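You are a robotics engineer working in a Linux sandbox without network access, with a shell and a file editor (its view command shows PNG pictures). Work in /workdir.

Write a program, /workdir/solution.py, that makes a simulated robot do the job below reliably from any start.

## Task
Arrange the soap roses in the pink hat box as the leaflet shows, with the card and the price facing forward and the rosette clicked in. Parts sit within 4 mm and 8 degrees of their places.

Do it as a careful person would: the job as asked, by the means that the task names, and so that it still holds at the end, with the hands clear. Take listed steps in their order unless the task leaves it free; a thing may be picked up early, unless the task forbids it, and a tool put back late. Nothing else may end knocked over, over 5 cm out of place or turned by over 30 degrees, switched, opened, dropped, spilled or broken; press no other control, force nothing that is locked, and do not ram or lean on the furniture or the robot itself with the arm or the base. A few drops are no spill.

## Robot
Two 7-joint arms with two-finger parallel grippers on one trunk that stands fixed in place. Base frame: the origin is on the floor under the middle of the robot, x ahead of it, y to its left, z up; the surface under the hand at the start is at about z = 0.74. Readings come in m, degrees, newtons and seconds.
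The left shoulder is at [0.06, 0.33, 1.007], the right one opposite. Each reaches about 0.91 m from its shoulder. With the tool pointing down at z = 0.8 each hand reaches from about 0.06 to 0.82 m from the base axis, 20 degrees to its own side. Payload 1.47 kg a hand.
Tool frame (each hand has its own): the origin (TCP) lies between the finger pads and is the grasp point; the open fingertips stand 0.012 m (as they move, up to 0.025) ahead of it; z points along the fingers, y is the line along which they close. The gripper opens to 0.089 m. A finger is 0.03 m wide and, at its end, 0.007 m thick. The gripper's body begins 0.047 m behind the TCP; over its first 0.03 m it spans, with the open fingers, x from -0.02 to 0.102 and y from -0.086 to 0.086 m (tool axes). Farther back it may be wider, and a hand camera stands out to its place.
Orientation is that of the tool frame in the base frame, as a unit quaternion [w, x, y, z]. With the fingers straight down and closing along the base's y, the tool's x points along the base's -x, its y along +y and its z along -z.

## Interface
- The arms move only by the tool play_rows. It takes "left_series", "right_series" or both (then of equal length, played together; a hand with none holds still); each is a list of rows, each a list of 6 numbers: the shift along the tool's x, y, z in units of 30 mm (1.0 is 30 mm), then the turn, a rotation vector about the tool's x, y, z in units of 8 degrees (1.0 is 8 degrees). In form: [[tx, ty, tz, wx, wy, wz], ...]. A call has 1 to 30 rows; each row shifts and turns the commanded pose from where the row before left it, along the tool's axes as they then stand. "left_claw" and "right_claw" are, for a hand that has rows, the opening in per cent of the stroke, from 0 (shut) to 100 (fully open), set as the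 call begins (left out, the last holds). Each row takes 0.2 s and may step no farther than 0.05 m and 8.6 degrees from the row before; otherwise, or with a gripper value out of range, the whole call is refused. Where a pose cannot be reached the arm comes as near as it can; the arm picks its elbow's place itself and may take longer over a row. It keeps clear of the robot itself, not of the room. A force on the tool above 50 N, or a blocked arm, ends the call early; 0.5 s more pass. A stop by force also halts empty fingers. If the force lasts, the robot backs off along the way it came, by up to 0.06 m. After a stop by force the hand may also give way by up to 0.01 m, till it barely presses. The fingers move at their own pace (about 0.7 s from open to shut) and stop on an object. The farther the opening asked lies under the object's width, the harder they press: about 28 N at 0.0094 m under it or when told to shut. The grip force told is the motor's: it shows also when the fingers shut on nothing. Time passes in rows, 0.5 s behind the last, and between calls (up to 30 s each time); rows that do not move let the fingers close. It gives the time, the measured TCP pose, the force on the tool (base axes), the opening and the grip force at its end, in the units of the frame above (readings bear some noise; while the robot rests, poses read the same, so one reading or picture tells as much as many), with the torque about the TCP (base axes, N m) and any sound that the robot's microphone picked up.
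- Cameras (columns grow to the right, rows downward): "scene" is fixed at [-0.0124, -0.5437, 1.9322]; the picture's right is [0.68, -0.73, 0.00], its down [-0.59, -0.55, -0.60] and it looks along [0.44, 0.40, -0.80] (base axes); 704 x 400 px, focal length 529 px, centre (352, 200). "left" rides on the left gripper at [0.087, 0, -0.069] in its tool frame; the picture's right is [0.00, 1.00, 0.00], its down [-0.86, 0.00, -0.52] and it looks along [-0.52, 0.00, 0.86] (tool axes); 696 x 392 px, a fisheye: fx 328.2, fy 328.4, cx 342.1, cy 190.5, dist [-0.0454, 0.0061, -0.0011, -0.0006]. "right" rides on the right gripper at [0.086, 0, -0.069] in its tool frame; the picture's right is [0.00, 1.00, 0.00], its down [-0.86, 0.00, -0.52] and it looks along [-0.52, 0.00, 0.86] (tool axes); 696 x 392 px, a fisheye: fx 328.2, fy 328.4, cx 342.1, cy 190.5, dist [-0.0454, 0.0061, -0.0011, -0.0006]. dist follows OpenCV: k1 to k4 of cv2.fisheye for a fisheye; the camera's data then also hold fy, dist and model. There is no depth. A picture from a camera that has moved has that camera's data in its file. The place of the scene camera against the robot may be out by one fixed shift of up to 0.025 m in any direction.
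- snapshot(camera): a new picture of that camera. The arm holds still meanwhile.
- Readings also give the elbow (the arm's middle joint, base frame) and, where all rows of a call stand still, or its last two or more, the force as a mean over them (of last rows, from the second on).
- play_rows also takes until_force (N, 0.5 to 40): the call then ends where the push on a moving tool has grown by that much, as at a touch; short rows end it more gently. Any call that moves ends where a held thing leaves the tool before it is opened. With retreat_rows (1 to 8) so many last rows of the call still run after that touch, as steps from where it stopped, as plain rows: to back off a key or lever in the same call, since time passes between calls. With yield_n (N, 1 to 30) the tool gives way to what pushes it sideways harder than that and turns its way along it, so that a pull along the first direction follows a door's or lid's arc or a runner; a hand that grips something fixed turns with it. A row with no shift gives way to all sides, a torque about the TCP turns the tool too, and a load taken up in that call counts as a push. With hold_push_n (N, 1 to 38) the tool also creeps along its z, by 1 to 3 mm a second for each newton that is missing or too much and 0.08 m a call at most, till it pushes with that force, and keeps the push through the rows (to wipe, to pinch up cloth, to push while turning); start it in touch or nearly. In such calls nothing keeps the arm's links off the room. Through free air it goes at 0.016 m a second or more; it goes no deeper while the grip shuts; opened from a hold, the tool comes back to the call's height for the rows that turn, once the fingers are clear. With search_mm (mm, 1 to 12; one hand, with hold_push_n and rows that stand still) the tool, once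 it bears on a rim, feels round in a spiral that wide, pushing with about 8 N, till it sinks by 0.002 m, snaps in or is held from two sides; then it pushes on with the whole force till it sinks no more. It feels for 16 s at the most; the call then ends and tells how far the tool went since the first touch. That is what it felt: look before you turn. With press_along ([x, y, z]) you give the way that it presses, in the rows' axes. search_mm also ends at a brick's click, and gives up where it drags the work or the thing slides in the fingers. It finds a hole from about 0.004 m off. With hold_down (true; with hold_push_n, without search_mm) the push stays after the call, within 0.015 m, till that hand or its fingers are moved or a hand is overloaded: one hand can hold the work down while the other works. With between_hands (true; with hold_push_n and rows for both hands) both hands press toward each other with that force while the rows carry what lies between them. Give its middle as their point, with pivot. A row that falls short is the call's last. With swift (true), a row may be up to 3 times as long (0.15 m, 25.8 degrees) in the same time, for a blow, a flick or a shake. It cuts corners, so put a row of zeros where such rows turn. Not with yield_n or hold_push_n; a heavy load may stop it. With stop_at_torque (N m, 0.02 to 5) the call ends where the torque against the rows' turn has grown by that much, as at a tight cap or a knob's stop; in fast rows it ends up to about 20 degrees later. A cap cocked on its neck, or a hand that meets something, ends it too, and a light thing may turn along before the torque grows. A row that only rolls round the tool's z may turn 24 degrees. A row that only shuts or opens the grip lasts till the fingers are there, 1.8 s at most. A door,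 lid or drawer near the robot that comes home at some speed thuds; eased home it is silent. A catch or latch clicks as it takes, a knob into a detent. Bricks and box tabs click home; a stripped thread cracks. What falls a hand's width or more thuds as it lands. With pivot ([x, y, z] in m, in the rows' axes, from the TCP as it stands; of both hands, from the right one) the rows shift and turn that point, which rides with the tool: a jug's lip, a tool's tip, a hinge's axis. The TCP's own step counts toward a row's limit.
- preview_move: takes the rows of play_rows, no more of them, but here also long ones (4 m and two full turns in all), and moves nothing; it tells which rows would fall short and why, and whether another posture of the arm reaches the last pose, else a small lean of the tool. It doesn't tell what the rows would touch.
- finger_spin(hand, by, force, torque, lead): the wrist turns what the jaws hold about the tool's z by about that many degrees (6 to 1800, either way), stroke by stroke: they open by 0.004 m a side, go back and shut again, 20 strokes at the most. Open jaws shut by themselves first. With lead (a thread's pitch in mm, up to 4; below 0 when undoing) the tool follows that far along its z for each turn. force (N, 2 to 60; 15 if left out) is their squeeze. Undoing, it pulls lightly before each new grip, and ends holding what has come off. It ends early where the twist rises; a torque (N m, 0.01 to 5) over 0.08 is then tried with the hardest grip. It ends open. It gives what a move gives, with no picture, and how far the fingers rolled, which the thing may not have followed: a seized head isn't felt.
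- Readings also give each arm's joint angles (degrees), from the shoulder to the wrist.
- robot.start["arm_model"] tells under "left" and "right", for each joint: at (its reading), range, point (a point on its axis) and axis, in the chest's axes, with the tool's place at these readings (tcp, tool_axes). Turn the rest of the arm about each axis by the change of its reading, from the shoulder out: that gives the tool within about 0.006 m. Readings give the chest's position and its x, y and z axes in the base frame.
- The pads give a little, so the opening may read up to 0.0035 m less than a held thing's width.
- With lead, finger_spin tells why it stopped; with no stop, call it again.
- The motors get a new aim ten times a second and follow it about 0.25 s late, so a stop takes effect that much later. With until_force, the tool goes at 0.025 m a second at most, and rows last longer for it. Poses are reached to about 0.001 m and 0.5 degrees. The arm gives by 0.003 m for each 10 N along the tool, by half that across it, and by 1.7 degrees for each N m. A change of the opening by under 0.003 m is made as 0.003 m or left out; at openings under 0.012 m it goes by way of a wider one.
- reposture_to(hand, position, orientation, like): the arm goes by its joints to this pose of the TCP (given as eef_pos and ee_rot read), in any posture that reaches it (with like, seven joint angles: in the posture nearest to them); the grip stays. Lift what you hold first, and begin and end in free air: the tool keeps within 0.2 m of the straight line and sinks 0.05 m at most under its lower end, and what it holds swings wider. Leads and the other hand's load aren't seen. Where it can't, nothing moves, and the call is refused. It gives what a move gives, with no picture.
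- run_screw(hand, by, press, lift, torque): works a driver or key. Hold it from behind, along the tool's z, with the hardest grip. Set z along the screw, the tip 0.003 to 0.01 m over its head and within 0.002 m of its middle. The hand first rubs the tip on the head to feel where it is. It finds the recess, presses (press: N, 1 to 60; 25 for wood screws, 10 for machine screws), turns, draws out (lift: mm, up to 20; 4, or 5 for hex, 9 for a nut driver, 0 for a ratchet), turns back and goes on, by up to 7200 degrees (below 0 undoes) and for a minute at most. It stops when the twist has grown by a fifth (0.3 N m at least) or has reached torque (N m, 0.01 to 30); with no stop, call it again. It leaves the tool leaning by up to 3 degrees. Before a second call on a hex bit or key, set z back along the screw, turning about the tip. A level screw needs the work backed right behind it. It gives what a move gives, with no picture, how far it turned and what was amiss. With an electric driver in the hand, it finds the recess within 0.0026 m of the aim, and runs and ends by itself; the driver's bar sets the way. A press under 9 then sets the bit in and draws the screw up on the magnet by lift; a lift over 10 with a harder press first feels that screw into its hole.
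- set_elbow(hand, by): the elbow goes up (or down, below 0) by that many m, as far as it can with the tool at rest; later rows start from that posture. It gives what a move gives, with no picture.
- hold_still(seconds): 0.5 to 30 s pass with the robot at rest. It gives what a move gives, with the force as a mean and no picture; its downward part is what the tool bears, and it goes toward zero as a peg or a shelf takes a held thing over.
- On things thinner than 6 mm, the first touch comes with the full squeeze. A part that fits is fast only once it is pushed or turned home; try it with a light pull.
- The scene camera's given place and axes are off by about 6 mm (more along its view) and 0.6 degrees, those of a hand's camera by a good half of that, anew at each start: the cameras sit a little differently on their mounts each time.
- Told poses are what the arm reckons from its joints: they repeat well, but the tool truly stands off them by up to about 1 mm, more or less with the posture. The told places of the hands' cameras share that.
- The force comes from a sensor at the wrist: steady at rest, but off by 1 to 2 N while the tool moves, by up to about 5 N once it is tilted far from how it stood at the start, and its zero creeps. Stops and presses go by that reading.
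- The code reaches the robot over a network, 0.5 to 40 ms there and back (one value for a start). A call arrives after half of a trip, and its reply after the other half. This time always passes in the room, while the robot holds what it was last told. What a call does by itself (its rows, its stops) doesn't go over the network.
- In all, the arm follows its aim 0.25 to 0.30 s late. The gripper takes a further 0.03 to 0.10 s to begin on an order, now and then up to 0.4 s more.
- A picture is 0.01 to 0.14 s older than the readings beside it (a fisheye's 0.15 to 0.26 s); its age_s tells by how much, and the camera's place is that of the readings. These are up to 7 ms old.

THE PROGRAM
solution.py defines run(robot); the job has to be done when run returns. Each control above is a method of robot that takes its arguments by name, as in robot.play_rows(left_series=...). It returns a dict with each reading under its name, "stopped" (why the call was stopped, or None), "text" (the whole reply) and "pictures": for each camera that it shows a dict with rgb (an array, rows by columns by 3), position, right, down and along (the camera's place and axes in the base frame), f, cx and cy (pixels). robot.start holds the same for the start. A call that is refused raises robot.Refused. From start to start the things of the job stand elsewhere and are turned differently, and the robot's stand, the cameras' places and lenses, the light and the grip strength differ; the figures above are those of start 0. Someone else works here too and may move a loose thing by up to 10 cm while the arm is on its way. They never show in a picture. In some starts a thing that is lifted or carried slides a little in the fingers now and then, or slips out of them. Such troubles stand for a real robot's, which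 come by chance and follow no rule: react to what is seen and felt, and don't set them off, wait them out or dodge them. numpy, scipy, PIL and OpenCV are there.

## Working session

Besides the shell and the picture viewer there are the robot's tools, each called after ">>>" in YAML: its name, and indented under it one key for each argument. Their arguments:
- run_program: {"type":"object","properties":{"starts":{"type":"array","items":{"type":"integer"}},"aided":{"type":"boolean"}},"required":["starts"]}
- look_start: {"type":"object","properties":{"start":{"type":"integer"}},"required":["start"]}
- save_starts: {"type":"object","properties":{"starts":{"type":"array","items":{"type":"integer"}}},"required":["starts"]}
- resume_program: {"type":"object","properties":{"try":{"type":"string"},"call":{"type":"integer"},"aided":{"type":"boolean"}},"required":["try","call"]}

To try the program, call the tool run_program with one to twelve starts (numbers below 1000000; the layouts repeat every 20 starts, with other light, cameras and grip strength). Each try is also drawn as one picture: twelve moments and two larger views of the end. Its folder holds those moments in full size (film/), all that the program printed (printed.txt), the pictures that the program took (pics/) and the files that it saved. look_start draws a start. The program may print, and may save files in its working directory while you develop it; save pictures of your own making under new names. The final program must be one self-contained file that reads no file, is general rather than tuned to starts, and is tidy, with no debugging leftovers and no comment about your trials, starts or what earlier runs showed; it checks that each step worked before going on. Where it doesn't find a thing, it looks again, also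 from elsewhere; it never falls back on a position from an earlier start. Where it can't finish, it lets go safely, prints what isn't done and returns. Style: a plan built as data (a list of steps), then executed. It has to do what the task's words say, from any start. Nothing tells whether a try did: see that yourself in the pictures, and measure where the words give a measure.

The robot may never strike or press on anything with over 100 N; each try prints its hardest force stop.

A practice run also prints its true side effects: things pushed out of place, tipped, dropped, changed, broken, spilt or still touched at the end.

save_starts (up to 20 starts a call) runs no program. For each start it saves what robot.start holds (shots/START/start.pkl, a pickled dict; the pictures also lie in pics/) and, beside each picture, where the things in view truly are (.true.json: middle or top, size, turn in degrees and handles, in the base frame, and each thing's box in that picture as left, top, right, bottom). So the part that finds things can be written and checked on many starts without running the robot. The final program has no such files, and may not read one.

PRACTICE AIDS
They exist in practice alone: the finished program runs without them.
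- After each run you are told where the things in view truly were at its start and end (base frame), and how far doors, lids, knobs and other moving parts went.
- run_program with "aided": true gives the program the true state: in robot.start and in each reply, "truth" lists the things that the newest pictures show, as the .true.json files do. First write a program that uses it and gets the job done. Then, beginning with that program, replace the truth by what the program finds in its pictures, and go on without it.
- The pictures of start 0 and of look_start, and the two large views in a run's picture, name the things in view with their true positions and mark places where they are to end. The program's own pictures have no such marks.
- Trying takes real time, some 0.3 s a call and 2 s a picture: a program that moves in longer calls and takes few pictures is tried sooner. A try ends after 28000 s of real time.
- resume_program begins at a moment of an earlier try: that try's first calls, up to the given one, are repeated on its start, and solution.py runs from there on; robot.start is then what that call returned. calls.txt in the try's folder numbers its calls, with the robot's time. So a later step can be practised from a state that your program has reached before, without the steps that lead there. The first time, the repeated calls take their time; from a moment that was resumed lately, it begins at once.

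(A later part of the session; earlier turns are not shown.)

```bash
cd /workdir; cat src/70_job.py
```

```text
# ---------------------------------------------------------------- the job

# Where the left camera stands to look over the bench, and how far it looks back; the right one mirrors it.
SURVEY = [(0.47, 0.41, 0.34), (0.58, 0.46, 0), (0.77, 0.40, 0), (0.75, 0.13, 0), (0.57, 0.18, 0), (0.43, 0.11, 0.22)]
FINDERS = {
    'rose': find_roses,
    'rosette': lambda pictures, colour: find_rosette(pictures),
    'card': lambda pictures, colour: find_sheets(pictures, 'card', TABLE + 0.105, 0.056),
    'price': lambda pictures, colour: find_sheets(pictures, 'price', TABLE + 0.065, 0.042),
}
# How far a found thing may be off, along and about its own axes.
LYING_SLACK = {'rose': [0.004, 0.004, 0.004, 0.1, 0.1, 0], 'rosette': [0.004, 0.004, 0.004, 0.2, 0.2, 0.2],
               'card': [0.001, 0.002, 0.002, 0.04, 0.02, 0.02], 'price': [0.001, 0.002, 0.002, 0.04, 0.02, 0.02]}
STANDING_SLACK = {'rose': [0.004, 0.004, 0.001, 0.02, 0.02, 0], 'rosette': LYING_SLACK['rosette'],
                  'card': [0.003, 0.003, 0.001, 0.03, 0.03, 0.08], 'price': [0.003, 0.003, 0.001, 0.03, 0.03, 0.08]}
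# How far a held thing may be off, along and about the tool's axes, by the part that is held.
HELD_SLACK = {'stem': [0.002, 0.0015, 0.002, 0.02, 0.04, 0.02], 'post': [0.003, 0.0015, 0.003, 0.02, 0.12, 0.02],
              'head': [0.002, 0.0007, 0.002, 0.06, 0.1, 0], 'rim': [0.003, 0.0005, 0.003, 0.01, 0.1, 0.05],
              'faces': [0.002, 0.0012, 0.002, 0.012, 0.05, 0.005], 'plate': [0.002, 0.0004, 0.002, 0.004, 0.05, 0.004],
              'stick': [0.002, 0.0007, 0.001, 0.1, 0.03, 0.02]}
# A seated thing has play about this point on its z axis, by so much, and may show so far from its seat.
PLAY = {'rose': (0, [0.001, 0.001, 0.001, 0, 0, 0], 0.014), 'rosette': (0, [0.0005, 0.0005, 0.002, 0.05, 0.05, 0.25], 0.012),
        'price': (0.045, [0.0005, 0.0005, 0.001, 0.03, 0.03, 0.03], 0.007), 'card': (0.085, [0.001, 0.001, 0.001, 0.05, 0.05, 0.1], 0.01)}
# Where an opening is felt for, round the place where it is seen.
SEARCH = np.r_[[0 * Z], ring(1, 6)[[0, 3, 1, 4, 2, 5]]]
# The corners of the part of the bench where the hands get at things well.
HANDY = [0.3, -0.42], [0.77, 0.44]
# The axis that points down when a thing is laid on the bench.
RESTS = {'riser': -Z, 'rose': X, 'rosette': X, 'price': X, 'card': X}


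@dataclass
class Transfer:
    thing: Thing
    arm: Arm
    grip: Grip
    move: Move
    cost: float


class Job:
    def __init__(self, robot, places):
        self.scene, self.places = Scene(), places
        self.arms = left, right = Arm(robot, 'left', self.scene), Arm(robot, 'right', self.scene)
        left.other, right.other = right, left
        self.box, self.snapped, self.troubles, self.rounds = None, False, [], 0

    @property
    def holder(self):
        return next((arm for arm in self.arms if arm.load), None)

    @property
    def seated_riser(self):
        return next((thing for thing in self.scene.things if thing.kind == 'riser' and thing.place), None)

    def thing(self, kind):
        return next((thing for thing in self.scene.things if thing.kind == kind), None)

    def filling(self, place):
        return next((thing for thing in self.scene.things if thing.place is place), None)

    def seat_of(self, place):
        return self.thing(place.base).pose @ place.pose

    def troubles_with(self, thing):
        """How often picking something up has failed where this thing is."""
        return sum(norm(spot - thing.at) < 0.025 for spot in self.troubles)

    def nearest_arm(self, point):
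        return self.arms[0 if point[1] > 0 else 1]

    # ---- looking

    def survey(self):
        pictures = []
        for arm in self.arms:
            arm.claw(0.0)
            arm.other.park()
            own = []
            for x, y, back in SURVEY:
                arm.go(frame([x, y * arm.side, 1.09], axes(-Z - back * X, -Y)) @ inverse(CAMERA))
                own.append(arm.look())
            if arm.camera.wood is None:
                learn_wood(arm.camera, own)
            pictures += own
        if self.box is None:
            pose = find_box(pictures)
            if pose is None:
                raise Mishap('the box is not in sight')
            seen = np.array([self.calibrate(arm, pose) for arm in self.arms[::-1]])
            if norm(seen[0] - seen[1]) > 0.006:
                raise Mishap('the box moved while the cameras were set')
            for arm, at in zip(self.arms[::-1], seen):
                arm.correct(np.r_[seen.mean(0)[:2], FOAM] - at)
            if (pose := find_box(pictures)) is None:
                raise Mishap('the box is not in sight')
            self.box = Thing('box', pose)
            self.scene.things = [self.box]
        else:
            self.check_box(sorted(pictures, key=lambda picture: norm(picture.eye - self.box.at))[:4])
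        missing, doubts = self.take_stock(pictures, 0.3)
        if missing:
            self.take_stock(pictures + self.look_round(doubts[:2]), 0.2, SHEETS)
        self.scene.learn_heights(pictures)

    def check_box(self, pictures):
        """Finds the box again; if many holes are not where they belong, the empty riser may have come off its key."""
        self.track_box(pictures)
        if self.seated_riser and not any(map(self.filling, [*IN_RISER, IN_TUBE])) and self.measure_box(pictures)[2] > 4:
            arm = self.nearest_arm(self.box.at)
            arm.other.park()
            with suppress(Mishap):
                self.verify(arm, self.seated_riser)

    def look_round(self, spots):
        """Pictures of these spots and of the bench all round the box's foot, each time from other places."""
        self.rounds += 1
        foot, pictures = np.r_[self.box.at[:2], TABLE + 0.02], []
        views = [(foot + (BOX_RADIUS + 0.03) * outward, outward, 0.7) for outward in ring(1, 8, first=17 * self.rounds)]
        views += [(spot, side, 0.4) for spot in spots for side in ring(1, 3, first=50 * self.rounds)]
        for spot, side, slant in views:
            arm = self.nearest_arm(spot - foot)
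            with suppress(Mishap):
                arm.other.park()
                pictures.append(arm.view(spot, [-Z - slant * side], distance=0.22))
        return pictures

    def calibrate(self, arm, box):
        """Shows the box's holes to the hand's camera from sides and turns that differ as much as may be."""
        arm.other.park()
        ways, tools = vantages()
        tools = shifted(tools, box[:3, 3] - 0.23 * ways)[ways[:, 2] < -0.8]
        costs, pictures = np.zeros(len(tools)), []
        for _ in range(5):
            arm.attain(lambda: arm.choose(tools[:, None], costs, [(arm.balls(), 0.02)]), 'look')
            pictures.append(arm.look())
            costs += 6 * np.exp(-(apart(tools, arm.pose) / 50) ** 2)
        if (seen := calibrate(arm.camera, pictures, box)) is None:
            raise Mishap('the box moved while the cameras were set')
        return seen

    def take_stock(self, pictures, least, fallen=()):
        """Lists the loose things that are still needed, sheets also where they may have fallen.

        Gives what is not found, and the spots where it might be.
        """
        things = self.scene.things = [thing for thing in self.scene.things if thing.place or thing is self.box]
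        if not self.thing('riser') and (pose := find_riser(pictures, self.box.pose)) is not None:
            things.append(Thing('riser', pose))
        needed = [(place.kind, place.colour) for place in self.places if not self.filling(place) and place.kind != 'riser']
        top = self.box.at + (0.05 if any(thing.kind == 'rose' for thing in things) else RIM) * Z
        screened = [picture.behind(top) for picture in pictures]
        found = [thing for kind, colour in dict.fromkeys(needed) for thing in FINDERS[kind](screened, colour)]
        found += [thing for kind in fallen if (kind, '') in needed for thing in find_lying_sheets(screened, kind)]
        self.scene.boards = find_boards(pictures, [thing for thing in found if thing.upright and thing.score > 0.35])
        for thing in found:
            if thing.upright and not self.scene.on_board(thing.at) or thing.at[0] > 0.87 or abs(thing.at[1]) > 0.54:
                thing.score /= 2
            if thing.kind == 'rosette' and self.scene.height(thing.solids[0].pose[:3, 3]) > 0.06:
                thing.score /= 4
            thing.score *= 0.8 ** min(self.troubles_with(thing), 3)
        doubts = []
        for thing in sorted(found, key=lambda thing: -thing.score):
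            middle = thing.solids[0].pose[:3, 3]
            room = 0.03 if thing.kind in SHEETS and thing.upright else 0.012
            taken = any(other.solids[0].distance(np.r_[middle[:2], other.solids[0].pose[2, 3]]) < (room if other is self.box else 0.012)
                        for other in things)
            if (thing.kind, thing.colour) not in needed or taken:
                continue
            if thing.score > least:
                needed.remove((thing.kind, thing.colour))
                things.append(thing)
            elif thing.score > 0.1 and all(norm(middle - spot) > 0.05 for spot in doubts):
                doubts.append(middle)
        if (rosette := self.thing('rosette')) and not rosette.place:
            self.orient(rosette, nearest_views(screened, rosette.at, 4))
        return needed, doubts

    def orient(self, rosette, pictures):
        """Finds the way that the pin of the lying rosette points."""
        middle = rosette.solids[0].pose[:3, 3]
        sight = Sight(rosette.coats, pictures, rosette.pose, step=0.0008)
        starts = [frame(middle, axes(way, -Z)) @ frame(-SOLIDS['rosette'][0].pose[:3, 3]) for way in ring(1, 8)]
        poses = np.array([sight.fit(pose, [0.003] * 3 + [0.3] * 3, shifted(pose, middle - pose[:3, 3]), 12) for pose in starts])
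        rosette.pose = poses[sight.score(poses).argmax()]

    def locate(self, thing, pictures):
        """Measures a thing that is about where it was thought to be."""
        holder = self.holder if thing.held else None
        if thing.kind == 'riser':
            pose, count = fit_ring(pictures, INNER_HOLES, thing.pose, [0.01, 0.01, 0.005, 0.05, 0.05, 0.2])
            found = count >= 6
        else:
            sight = Sight(thing.coats, pictures, thing.pose)
            slack = HELD_SLACK[thing.held] if holder else STANDING_SLACK[thing.kind] if thing.upright else LYING_SLACK[thing.kind]
            pose = sight.fit(thing.pose, slack, holder.pads if holder else None)
            match = sight.match(pose)
            if thing.kind in SHEETS and thing.held != LAST_GRIPS[thing.kind].part:
                match = match[:, :1]
            if thing.colour == 'cream' and not holder and not thing.upright:
                # Cream petals differ little from the wood.
                match[:, -1] += 0.35
            least = 0.3 if thing.held == 'head' else 0.45
            found = np.maximum(match.mean(0), match.max(0) - 0.25).min() > least and match[-1].max() > 0.3
        if not found:
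            raise Mishap(f'the {thing.name} is not where it was expected')
        thing.pose = pose
        if holder:
            holder.hold(thing, holder.grip)

    def measure_box(self, pictures):
        """The box's pose by its open holes, and how many of the holes in sight bear that out and how many do not."""
        holes, riser = OUTER_HOLES, self.seated_riser
        sightings = [(picture, find_holes(picture, self.box.at + 0.014 * Z, 0.11)) for picture in pictures]
        if riser:
            holes = np.r_[holes, carry(inverse(self.box.pose) @ riser.pose, np.r_[INNER_HOLES, [TUBE * Z]])]
            sightings += [(picture, find_holes(picture, riser.at + TUBE * Z, 0.02, 'paper')) for picture in pictures]
        level = shifted(self.box.pose, (FOAM - self.box.at[2]) * Z)
        pose, count = fit_holes(sightings, holes, level, np.array([0.002, 0.002, 0.0003, 0, 0, 0.005]))
        return pose, count, sum(len(pixels) for _, pixels in sightings) - count

    def align(self, pictures):
        """Corrects the place of the box and all in it; tells whether the pictures show it there."""
        pose, agree, disagree = self.measure_box(pictures)
        sure = agree > disagree + 2 * (norm(pose[:3, 3] - self.box.at) > 0.003)
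        if sure:
            self.move_box(pose)
        return sure

    def register(self, picture):
        """Corrects a picture's place by the box's holes, so that what it shows is measured from the box."""
        pose, agree, disagree = self.measure_box([picture])
        if agree > disagree + 1:
            picture.told = self.box.pose @ inverse(pose) @ picture.told
        return picture

    def track_box(self, pictures):
        """Finds the box after it may have been shifted and turned: roughly by its colours, then by its holes."""
        before, step, swings = self.box.pose, 0.004, np.arange(-42, 43, 3)
        placed = [thing for thing in self.scene.things if thing.place]
        roses = [thing for thing in placed if thing.kind == 'rose']
        marks = [(rose.colour, rose.at + ring(0.014, 6, 0.03)) for rose in roses]
        marks += [('satin', thing.solids[0].pose[:3, 3] + ring(0.006, 8)) for thing in placed if thing.kind == 'rosette']
        marks += [('box', carry(before, POCKET_TOP))]
        for foam in (ring(0.088, 20), ring(0.045, 10, RISER_HEIGHT * bool(self.seated_riser))):
            marks += [('foam', np.array([point for point in carry(before, foam) if all(norm((point - rose.at)[:2]) > 0.035 for rose in roses)]))]
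        shifts, scores = level_grid(0, 0.26, step), -0.01 * np.abs(swings)[:, None, None]
        for colour, points in [mark for mark in marks if len(mark[1])]:
            shade = vote(pictures, colour, shifts + np.r_[self.box.at[:2], points[0, 2]])
            scores = scores + np.array([gather(shade, (points - self.box.at) @ turn(Z, swing).T, step) for swing in swings])
        k, i, j = np.unravel_index((scores * (norm(shifts) < 0.13)).argmax(), scores.shape)
        pose = frame(self.box.at + shifts[i, j], turn(Z, swings[k]) @ before[:3, :3])
        fitted = fit_ring(pictures, OUTER_HOLES, pose, [0.01, 0.01, 0.0005, 0, 0, 0.1], 0.02)[0]
        if all(thing.kind == 'riser' for thing in placed):
            fitted = box_front(pictures, fitted)
        for trial in (fitted, pose, before):
            self.move_box(trial)
            if self.align(pictures):
                return True
        return False

    def find_box_again(self, arm):
        arm.other.park()
        for _ in range(2):
            if self.track_box([arm.view(self.box.at, [-Z + 0.25 * side * Y], distance=0.27) for side in (1, -1)]):
                return
        raise Mishap('the box is not in sight')

    def move_box(self, pose):
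        change = pose @ inverse(self.box.pose)
        for thing in self.scene.things:
            if thing.place or thing is self.box:
                thing.pose = change @ thing.pose

    # ---- planning
< truncated lines 276-464 >
...im, unloaded = arm.pose, arm.force
        arm.probe(shifted(tool, seating.inside * Z), guard=seating.force)
        if arm.touched or (arm.force - unloaded)[2] > 2:
            arm.slide(shifted(tool, (seating.meets + 0.005) * Z))
            return False
        short = arm.probe(shifted(tool, seating.drop * Z))
        if short > 0.003 - min(seating.drop, 0):
            arm.probe(shifted(arm.aim, -short * Z), guard=7)
        if seating.rest:
            arm.probe(shifted(arm.aim, -seating.rest * unit(self.seat_of(place)[:3, 2] * [1, 1, 0])))
        return True

    def seat(self, arm, place):
        """Lowers the held thing into its place and lets go. What gives in the fingers is measured anew after a miss."""
        thing, searched = arm.load, False
        for attempt, swing in enumerate((0, 35, -35, 0)):
            arm.other.park()
            move = arm.attain(lambda: self.plan_put(arm, place, inverse(arm.held_at)), f'put the {thing.name} in')
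            pictures = [] if thing.kind == 'riser' else self.inspect(arm, swing)
            searched = not self.align([arm.look()]) and not searched
            if searched:
                self.find_box_again(arm.other)
                continue
            if pictures:
                self.locate(thing, [self.register(picture) for picture in pictures])
            tool = self.seat_of(place) @ spins(place.seating.turns)[move.option] @ inverse(arm.held_at)
            if apart(tool, move.poses[1]) > 12:
                continue
            offsets = SEARCH if thing.kind in ('riser', 'rosette') else (SEARCH[:1], SEARCH[:1], SEARCH[:4], SEARCH[4:])[attempt]
            if any(self.feel_in(arm, place, shifted(tool, place.seating.search * offset)) for offset in offsets):
                arm.let_go()
                thing.pose, thing.place = self.seat_of(place), place
                arm.slide(shifted(arm.aim, 0.06 * Z))
                return thing
            arm.slide(shifted(tool, place.seating.hover * Z))
        raise Mishap(f'the {thing.name} does not go in')

    def shows(self, thing, pictures):
        """Whether the pictures show the thing in its place."""
        if not self.align(pictures) and len(pictures) > 1:
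            self.track_box(pictures)
        if thing.kind == 'riser':
            thing.pose, count = fit_ring(pictures, INNER_HOLES, thing.pose, [0.01, 0.01, 0.005, 0.05, 0.05, 0.2])
            seated = count >= 6 and norm(thing.at - self.seat_of(thing.place)[:3, 3]) < 0.004 and angle(thing.pose[:3, 2], Z) < 3
            level = frame(np.r_[thing.at[:2], self.box.at[2] + RISER_HEIGHT], turn(Z, azimuth(thing.pose[:3, 0])))
            thing.pose = fit_ring(pictures, INNER_HOLES, level, [0.01, 0.01, 0, 0, 0, 0.2])[0]
            return seated
        seat, (pivot, slack, within) = self.seat_of(thing.place), PLAY[thing.kind]
        sight = Sight(thing.coats, pictures, seat)
        pose = sight.fit(seat, slack, seat @ frame(pivot * Z))
        if thing.kind == 'rosette':
            thing.pose = pose
        return sight.match(pose).max(0).min() > 0.55 and norm(pose[:3, 3] - seat[:3, 3]) < within

    def verify(self, arm, thing):
        """Checks that the thing stays in its place; a doubt is settled by closer looks."""
        if thing.kind == 'rose' and self.shows(thing, [arm.look()]):
            return
        ahead = -self.box.pose[:3, 0] * {'price': 0.7, 'card': 0.35}.get(thing.kind, 0.1)
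        aside = self.box.pose[:3, 1]
        for swing in (0.35, 0.15):
            if self.shows(thing, [arm.view(thing.at, [ahead + side * swing * aside - Z], ignore=[thing], distance=0.18) for side in (1, -1)]):
                return
        self.scene.forget(thing)
        raise Mishap(f'the {thing.name} is not in its place')

    def put(self, place):
        arm = self.fetch(place)
        arm.heard = ''
        thing = self.seat(arm, place)
        self.snapped |= thing.kind == 'rosette' and 'snap' in arm.heard
        self.verify(arm, thing)

    def click_in(self):
        """Takes the loose rosette by its post, turns it to the front and pushes it down till it snaps."""
        def plan(arm):
            tools, seated = rosette.pose @ BY_POST.holds, self.seat_of(IN_SOCKET) @ BY_POST.holds
            paths = np.stack([shifted(tools, 0.05 * Z), tools, seated], 1)
            return arm.choose(paths, BY_POST.costs, [(gripper_balls(BY_POST.opened), 0.0005)] * 3, ignore=[rosette, self.box, arm.other])

        if self.snapped:
            return
        rosette = self.filling(IN_SOCKET)
        arm = min(self.arms, key=lambda arm: (not plan(arm), norm(arm.pose[:3, 3] - rosette.at)))
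        arm.other.park()
        self.verify(arm, rosette)
        arm.attain(lambda: plan(arm), 'press the rosette')
        arm.claw(BY_POST.opened)
        if not self.align([arm.look()]):
            raise Mishap('the box is not where it was expected')
        move, arm.heard = arm.attain(lambda: plan(arm), 'press the rosette'), ''
        with self.gripping(arm, BY_POST, move.poses[1]):
            arm.slide(shifted(move.poses[2], 0.003 * Z), guard=6)
            for force in (8, 15, 22, 29):
                if 'snap' not in arm.heard:
                    arm.probe(shifted(move.poses[2], -0.001 * force * Z), guard=force)
        self.snapped = 'snap' in arm.heard
        self.verify(arm, rosette)
        if not self.snapped:
            raise Mishap('the rosette does not click in')

    @contextmanager
    def gripping(self, arm, grip, tool):
        """Goes down to a part of the box, grips it for a while and goes up again."""
        try:
            if arm.slide(tool, guard=4) > 0.003:
                raise Mishap(f'the fingers met something at the {grip.part}')
            arm.claw(grip.shut)
            if not grip.feels[0] < arm.width < grip.feels[1]:
                raise Mishap(f'the fingers missed the {grip.part}')
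            yield
        finally:
            arm.load = None
            arm.claw(grip.loose)
            arm.slide(shifted(arm.aim, 0.06 * Z))

    # ---- the box's turn, and mending

    def face_box(self):
        """Turns the box by its key if its front does not face the robot."""
        def swing():
            return wrap(180 - azimuth(self.box.pose[:3, 0]))

        if abs(swing()) > 25:
            self.turn_box(swing())
        if abs(swing()) > 25:
            raise Mishap('the box still faces away')

    def turn_box(self, swing):
        """Lifts the box a little by its key and turns it on the spot."""
        def plan():
            tools = (box.pose @ BY_KEY.rolls[:, None] @ BY_KEY.holds).reshape(-1, 4, 4)
            ways = [np.array([frame(box.at + 0.01 * Z, turn(Z, share * by)) @ frame(-box.at) for share in np.linspace(0, 1, 7)])
                    for by in (swing, swing - 360 * np.sign(swing))]
            paths = np.concatenate([np.concatenate([shifted(tools, 0.06 * Z)[:, None], tools[:, None], way @ tools[:, None]], 1) for way in ways])
            costs = np.concatenate([np.tile(BY_KEY.costs, len(BY_KEY.rolls)) + extra for extra in (0, 1)])
            return arm.choose(paths, costs, [(gripper_balls(BY_KEY.opened), 0.005)] * paths.shape[1], ignore=[box])

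        box, arm = self.box, self.nearest_arm(self.box.at)
        self.find_box_again(arm)
        arm.attain(plan, 'turn the box')
        arm.claw(BY_KEY.opened)
        if not self.align([arm.look()]):
            raise Mishap('the box is not where it was expected')
        move = arm.attain(plan, 'turn the box')
        try:
            with self.gripping(arm, BY_KEY, move.poses[1]):
                arm.hold(box, BY_KEY)
                for pose in move.poses[2:]:
                    arm.slide(pose)
                arm.slide(shifted(arm.aim, -0.011 * Z), guard=5)
        finally:
            box.pose = frame(np.r_[box.at[:2], FOAM], turn(Z, azimuth(box.pose[:3, 0])))
        pose = find_box([arm.view(box.at, [-Z + 0.4 * side * Y], distance=0.22) for side in (1, -1)])
        if pose is None:
            raise Mishap('the box is not in sight')
        box.pose = pose

    def plan_set_down(self, arm):
        """A way to lay the held thing low on a free part of the bench: hover, just above it."""
        thing, spheres = arm.load, arm.balls()
        spots = grid(np.arange(0.3, 0.6, 0.03), np.arange(-0.48, 0.5, 0.04), [TABLE + 0.07])
        costs = 100 * (0.07 - self.scene.distance(spots, [thing])) + 2 * norm(spots - [0.36, 0.2 * arm.side, TABLE])
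        spots, costs = spots[np.argsort(costs)[:8]] * [1, 1, 0], np.sort(costs)[:8]
        tools = slants(55)
        lows = carry(tools, spheres[:, :3])[..., 2] - spheres[:, 3] - RACKS * (spheres[:, 2] < -0.03)
        tools = shifted(tools, (TABLE + 0.004 - lows.min(1))[:, None] * Z)
        middles = (tools @ arm.held_at @ SOLIDS[thing.kind][0].pose)[:, :3, 3]
        rests = (middles[:, 2] - TABLE) / 0.008 + (angle((tools @ arm.held_at)[:, :3, :3] @ RESTS[thing.kind], -Z) / 30) ** 2 * (thing.kind != 'rose')
        tools = np.concatenate([shifted(tools, spot - middles * [1, 1, 0]) for spot in spots])
        paths = np.stack([shifted(tools, 0.07 * Z), tools], 1)
        return arm.choose(paths, (costs[:, None] + rests).ravel(), [(spheres, 0.012), (spheres, 0.0)])

    def set_down(self, arm):
        with suppress(Mishap):
            arm.other.park()
        move = arm.attain(lambda: self.plan_set_down(arm), f'set the {arm.load.name} down')
        arm.slide(shifted(move.poses[1], -0.002 * Z), guard=4)
        arm.let_go()
        arm.slide(arm.aim @ frame(-0.05 * Z))

    def shove(self, thing):
        """Pushes a thing that lies too close to others toward free room with the shut fingers."""
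        def plan(arm, way):
            line = middle + np.array([-0.042 * way + 0.06 * Z, -0.042 * way, 0 * way, 0.035 * way, 0.02 * way + 0.06 * Z])
            paths = np.stack([shifted(tools, point) for point in line], 1)
            costs = np.where(arm.clearance(paths[:, 1], spheres) > 0.001, angle(tools[:, :3, 2], -Z) / 30, np.inf)
            return arm.choose(paths, costs, [(spheres, 0.002)] * len(line), ignore=[thing, arm.other])

        def merit(way):
            ends = middle + 0.04 * Z + [0.03 * way, 0.07 * way]
            astray = norm(ends[1, :2] - np.clip(ends[1, :2], *HANDY))
            return np.minimum(self.scene.distance(ends, [thing]), 0.05).sum() - 2 * astray

        self.troubles.append(thing.at.copy())
        arms = [self.nearest_arm(thing.at), self.nearest_arm(thing.at).other]
        arms[1].park()
        self.locate(thing, [arms[0].view(thing.at, [side * 0.4 * Y - Z], ignore=[thing]) for side in (1, -1)])
        middle, spheres, tools = thing.solids[0].pose[:3, 3], gripper_balls(0), slants(43) @ frame(-(reach(0) - 0.006) * Z)
        ways = sorted(ring(1, 24), key=merit, reverse=True)
        arm, way = next(((arm, way) for way in ways for arm in arms if plan(arm, way)), (arms[0], ways[0]))
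        arm.other.park()
        arm.claw(0.0)
        move = arm.attain(lambda: plan(arm, way), f'push the {thing.name} aside')
        if arm.slide(move.poses[1], guard=4) < 0.01:
            arm.slide(move.poses[3], guard=4, pace=0.003)
        arm.slide(shifted(arm.aim, move.poses[4][:3, 3] - move.poses[3][:3, 3]), guard=6)

    def push_along(self, arm, price, stops):
        """Moves the lying price a part of its way: upright fingers shift it sideways and turn it, slanted ones drive it ahead."""
        lean = 0
        if travels(stops)[0] > 0.01:
            stops = stops[:2]
        elif abs(stops[2, 2] - stops[0, 2]) > 40:
            stops = stops[:3]
        else:
            lean, stops = 35, np.array([stops[0], stops[2] + min(0.04 / travels(stops)[2], 1) * (stops[3] - stops[2]), stops[3]])
        lengths = np.r_[0, np.cumsum(travels(stops))]
        steps = np.column_stack([np.interp(np.linspace(0, min(lengths[-1], 0.16), 30), lengths, column) for column in stops.T])
        level = TABLE + 0.008 * self.scene.on_board(carry(price.pose, grid([0], [-0.025, 0.025], [0.035, 0.06]))).any()
        courses = np.array([frame([x, y, level + 0.005], turn(Z, facing)) for x, y, facing in steps]) @ FORKS[:, None]
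        paths = np.concatenate([shifted(courses[:, :1], 0.06 * Z), courses[:, [0, 7, 14, 22, 29]]], 1)
        needs = [(gripper_balls(FORK_WIDTH), least) for least in [0.01, -0.002] + [-0.008] * 4]
        ignore = [thing for thing in self.scene.things if thing is price or thing.kind == 'rose' and not thing.upright]
        costs = np.abs(FORK_LEANS - lean) / 10
        poses = courses[arm.attain(lambda: arm.choose(paths, costs, needs, ignore=ignore), 'push the price').option]
        arm.claw(FORK_WIDTH + 0.004)
        arm.slide(poses[0], guard=4)
        arm.probe(shifted(arm.aim, -0.018 * Z), guard=3)
        if arm.pose[2, 3] < poses[0, 2, 3] + 0.006:
            arm.slide(shifted(arm.pose, 0.001 * Z))
            arm.claw(FORK_WIDTH)
            arm.play(shifted(poses, (arm.pose[2, 3] - poses[0, 2, 3]) * Z), hold_push_n=3, press_along=(-Z @ poses[0, :3, :3]).tolist())
            price.pose = poses[-1] @ inverse(poses[0]) @ price.pose
        arm.slide(shifted(arm.pose, 0.05 * Z))

    def slide_out(self, price):
        """Brings a price that has fallen to where its top stands out over the bench's edge, beside the robot's platform."""
        arm = self.arms[1]
        arm.other.park()
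        for _ in range(10):
            pictures = [arm.view(price.at, ring(0.5, 12) - Z, ignore=[price], distance=0.2)]
            pictures.append(arm.view(price.at, ring(0.5, 12) - Z, ignore=[price], distance=0.2, unlike=pictures[0]))
            found = find_lying_sheets([picture.behind(self.box.at + RIM * Z) for picture in pictures], 'price', price.at)
            heads = [thing.solids[0] for thing in self.scene.things if thing.kind == 'rose']
            found = [other for other in found if other.score > 0.2 and all(head.distance(other.at) > 0.005 for head in heads)]
            if not found:
                self.troubles.append(price.at.copy())
                raise Mishap('the price is not where it was expected')
            price.pose = max(found, key=lambda other: other.score).pose
            if self.plan_take(arm, price, LAST_GRIPS['price']):
                return
            self.push_along(arm, price, self.scene.way_to_edge(price))
        raise Mishap('the price does not come to the edge')

    def recover(self, place):
        """Gets to know again where everything is. A held thing is kept for another try; a sheet is not laid flat."""
        arm = self.holder
        if arm and place and place.takes(arm.load) and arm.load.retries < (TRIES if arm.load.kind in SHEETS else 1):
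            arm.load.retries += 1
            self.find_box_again(arm.other)
            return
        if arm:
            self.set_down(arm)
        self.survey()

    def finish(self):
        if self.holder:
            self.set_down(self.holder)
        for arm in self.arms:
            arm.park()
```

```bash
cd /workdir; sed -n 274,466p src/70_job.py
```

```text
    # ---- planning

    def plan_take(self, arm, thing, grip, spare=0.0):
        """The best way in to the thing and up again: hover, near, grip, lifted."""
        held = bool(thing.held)
        tools = (thing.pose @ grip.rolls[:, None] @ grip.holds).reshape(-1, 4, 4)
        costs = np.tile(grip.costs, len(grip.rolls)) + (0 if held else (angle(tools[:, :3, 2], -Z) / 35) ** 2)
        paths = np.stack([tools @ frame(-0.055 * Z), tools @ frame(-0.025 * Z), tools, shifted(tools, (0 if held else 0.05) * Z)], 1)
        spheres, room = gripper_balls(grip.opened), grip.room + spare
        needs = [(spheres, room + 0.0075), (spheres, room), (spheres, room), (spheres, -0.01)]
        return arm.choose(paths, costs, needs, ignore=[] if held else [arm.other])

    def plan_put(self, arm, place, hold):
        """The best way down to the place for a thing with this hold: hover, let go."""
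        seating = place.seating
        tools = self.seat_of(place) @ spins(seating.turns) @ hold
        paths = np.stack([shifted(tools, seating.hover * Z), shifted(tools, max(seating.drop, 0) * Z)], 1)
        spheres = gripper_balls(LAST_GRIPS[place.kind].loose)
        return arm.choose(paths, np.zeros(len(tools)), [(spheres, 0.012), (spheres, -0.001)], ignore=[arm.other])

    def last_grip(self, arm, place):
        """The grip by which this arm can put a thing in the place; each hold bears the cost of that."""
        grip = LAST_GRIPS[place.kind]
        puts = [self.plan_put(arm, place, hold) for hold in grip.holds]
        return replace(grip, costs=grip.costs + [put.cost if put else np.inf for put in puts])

    def plan_transfer(self, place, things):
        """Which thing goes to the place, by which hands and with which grips."""
        lasts, plans = {arm: self.last_grip(arm, place) for arm in self.arms}, []
        for thing in things:
            troubles = self.troubles_with(thing)
            for arm in self.arms:
                ways = [(lasts[arm], 4 * troubles + (0 if thing.upright else 5))]
                if not thing.upright:
                    ways += [(grip, 4 * troubles + 1 + lasts[arm.other].costs.min()) for grip in FIRST_GRIPS.get(thing.kind, [])]
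                    ways += [(grip, 2 * troubles + 10) for grip in ASIDE_GRIPS.get(thing.kind, [])]
                for grip, more in ways:
                    if more < min([np.inf] + [plan.cost for plan in plans]) and (move := self.plan_take(arm, thing, grip)):
                        plans.append(Transfer(thing, arm, grip, move, move.cost + more))
            if any(plan.cost < 5 for plan in plans):
                break
        return min(plans, key=lambda plan: plan.cost, default=None)

    # ---- picking up

    def side_views(self, arm, thing, move, count):
        """Pictures from beside the line of sight that the hand will have when it hovers over the thing."""
        hover = move.poses[0]
        sight = unit(thing.at - carry(hover, CAMERA[:3, 3]))
        wishes = [sight + side * 0.8 * hover[:3, 1] for side in (1, -1)]
        return [arm.view(thing.at, some, move, [thing]) for some in ([wishes] if count == 1 else [wishes[:1], wishes[1:]])]

    def close_on(self, arm, thing, grip):
        """Goes in to the measured thing and shuts the fingers."""
        move = arm.attain(lambda: self.plan_take(arm, thing, grip) or self.plan_take(arm, thing, grip, -0.003), f'grip the {thing.name}')
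        arm.claw(grip.opened)
        if all(arm.slide(move.poses[2], guard=4) > (0.003 if arm.touched else 0.005) for _ in range(2)):
            arm.slide(move.poses[0])
            arm.barred.append(move.poses[0])
            raise Mishap(f'the fingers met something at the {thing.name}')
        arm.claw(grip.shut)
        if not grip.feels[0] < arm.width < grip.feels[1]:
            arm.claw(grip.opened)
            arm.slide(move.poses[0])
            raise Mishap(f'the fingers missed the {thing.name}')
        if grip.sits is not None:
            thing.pose = arm.pose @ inverse(grip.sits[move.option % len(grip.sits)])
        arm.hold(thing, grip)
        return move

    def pick_up(self, arm, thing, grip, move):
        """Measures the thing from the side and from above, grips it and lifts it."""
        arm.other.park()
        pictures = self.side_views(arm, thing, move, 1 if thing.kind == 'rose' else 2)
        if thing.kind == 'rosette' and not thing.upright:
            self.orient(thing, pictures)
        arm.attain(lambda: self.plan_take(arm, thing, grip), f'grip the {thing.name}')
        arm.claw(grip.opened)
        self.locate(thing, pictures + [arm.look()])
        for _ in range(3):
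            move = self.close_on(arm, thing, grip)
            if self.lift(arm, move):
                return
            arm.slide(move.poses[2], guard=8)
            arm.let_go()
            arm.slide(move.poses[0])
            self.locate(thing, [arm.look()])
        raise Mishap(f'the {thing.name} sticks in its holder')

    def lift(self, arm, move):
        """Lifts what was just gripped; tells whether it came free without its holder."""
        if not arm.load.upright:
            arm.slide(move.poses[3])
            return True
        before = arm.force[2]
        return any(arm.slide(move.poses[3], guard=2) < 0.005 for _ in range(2)) and arm.force[2] > before - 3

    def fetch(self, place):
        """Gets a thing for the place into a hand that can put it in."""
        if not self.holder:
            things = [thing for thing in self.scene.things if place.takes(thing) and not thing.place]
            if not things:
                raise Mishap('it is not in sight')
            things.sort(key=lambda thing: (not thing.upright, norm(thing.at - self.box.at)))
            if place.kind == 'price' and not things[0].upright:
                self.slide_out(things[0])
            plan = self.plan_transfer(place, things)
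            if (plan is None or self.troubles_with(plan.thing) > 2) and place.kind in ASIDE_GRIPS and not things[-1].upright:
                self.shove(min((thing for thing in things if not thing.upright), key=self.troubles_with))
                raise Mishap('it lay where no grip gets at it and was pushed aside')
            if plan is None:
                raise Mishap('no hand can bring it there')
            self.troubles.append(plan.thing.at.copy())
            self.pick_up(plan.arm, plan.thing, plan.grip, plan.move)
            self.troubles.pop()
            if any(plan.grip is grip for grip in ASIDE_GRIPS.get(place.kind, [])):
                self.set_down(plan.arm)
                raise Mishap(f'the {plan.thing.name} lay badly and was moved to a free spot')
        if self.holder.load.held != LAST_GRIPS[place.kind].part:
            self.hand_over(self.holder, self.last_grip(self.holder.other, place))
        return self.holder

    def plan_offer(self, giver, grip):
        """Where the giver holds its thing out aslant, so that the other hand can take it from above."""
        held = inverse(giver.held_at)
        options = grid([0.39, 0.45], [0.08, 0.2, -0.02], [0.94, 1.0], [50, 70], [0, -30, 30], [0, -30, 30])
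        poses = np.array([frame([x, y * giver.side, z], axes(turn(Z, swing) @ turn(X, slope * giver.side) @ -Z, -Z)
                                @ turn(Z, roll - azimuth(held[:3, 2]))) for x, y, z, slope, swing, roll in options])
        costs = np.abs(options - options[0]) @ [4, 4, 6, 0.01, 0.015, 0.015]
        costs += 2 * (norm((poses[:, :3, 3] - self.box.at)[:, :2]) < BOX_RADIUS + 0.05)
        paths = np.stack([poses @ held, poses @ held @ frame(-0.06 * Z)], 1)
        for _ in range(10):
            offer = giver.choose(paths, costs, [(giver.balls(), 0.03), (giver.balls(), 0.015)])
            if offer is None:
                break
            with giver.as_if(offer):
                move = self.plan_take(giver.other, giver.load, grip)
            if move:
                return offer
            costs += 3 * np.exp(-(apart(poses, poses[offer.option]) / 25) ** 2)
        return None

    def hand_over(self, giver, grip):
        thing, taker = giver.load, giver.other
        taker.park()
        offer = giver.attain(lambda: self.plan_offer(giver, grip), f'hold out the {thing.name}')
        wishes = [0.7 * side * giver.pose[:3, 1] - Z for side in (1, -1)]
        pictures = [taker.view(thing.solids[0].pose[:3, 3], wishes, self.plan_take(taker, thing, grip), [thing])]
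        if thing.kind == 'rosette':
            taker.attain(lambda: self.plan_take(taker, thing, grip), f'take the {thing.name}')
            taker.claw(grip.opened)
            pictures.append(taker.look())
        elif thing.kind == 'card' or Sight(thing.coats, pictures, thing.pose).match(thing.pose).min() < 0.75:
            # It may have slid or swung in the fingers.
            pictures.append(taker.view(thing.solids[0].pose[:3, 3], wishes, self.plan_take(taker, thing, grip), [thing], unlike=pictures[0]))
            sight = Sight(replace(thing, held='', pose=np.eye(4)).coats, pictures, thing.pose, margin=0.035)
            thing.pose = sight.fit(thing.pose, np.array(HELD_SLACK[thing.held]) * [4, 1, 4, 1, 7, 1], giver.pads)
        self.locate(thing, pictures)
        self.close_on(taker, thing, grip)
        giver.let_go()
        giver.slide(offer.poses[1])
        giver.park()

    # ---- putting in

    def inspect(self, arm, swing):
        """Two pictures of the held thing that the other hand's camera takes from the side."""
        kind, front = arm.load.kind, self.box.pose[:3, 0]
        target = carry(arm.load.pose, (0.06 if kind == 'card' else 0.02) * Z)
        if kind == 'price':
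            # White paper shows best with the foam behind it.
            wishes = [turn(Z, swing / 3 + by * arm.side) @ -front - 0.95 * Z for by in (35, -35, 145, -145)]
            pictures = [arm.other.view(target, wishes[:1])]
            pictures.append(arm.other.view(target, wishes, unlike=pictures[0]))
        else:
            sides = [side * unit(arm.pose[:3, 1] * [1, 1, 0]) for side in (1, -1)]
            firsts = ring(1, 12) if kind != 'rosette' and not swing else [turn(Z, swing + by) @ side for side in sides for by in (-25, 25)]
            pictures = [arm.other.view(target, np.array(firsts) - 0.45 * Z)]
            first = unit((target - pictures[0].eye) * [1, 1, 0])
            pictures.append(arm.other.view(target, [turn(Z, by) @ first - 0.45 * Z for by in (-90, -75, 75, 90)], unlike=pictures[0]))
        arm.other.park()
        return pictures

    def feel_in(self, arm, place, tool):
        """Lowers the held thing to where the tool has it seated, unless it comes to bear on the opening's rim."""
        seating = place.seating
        if all(arm.slide(shifted(tool, (seating.meets + 0.005) * Z), guard=4) > 0.008 for _ in range(2)):
            arm.slide(shifted(arm.pose, 0.04 * Z))
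            raise Mishap(f'the {arm.load.name} does not come down to its place')
        arm.aim, unloaded = arm.pose, arm.force
        arm.probe(shifted(tool, seating.inside * Z), guard=seating.force)
        if arm.touched or (arm.force - unloaded)[2] > 2:
```

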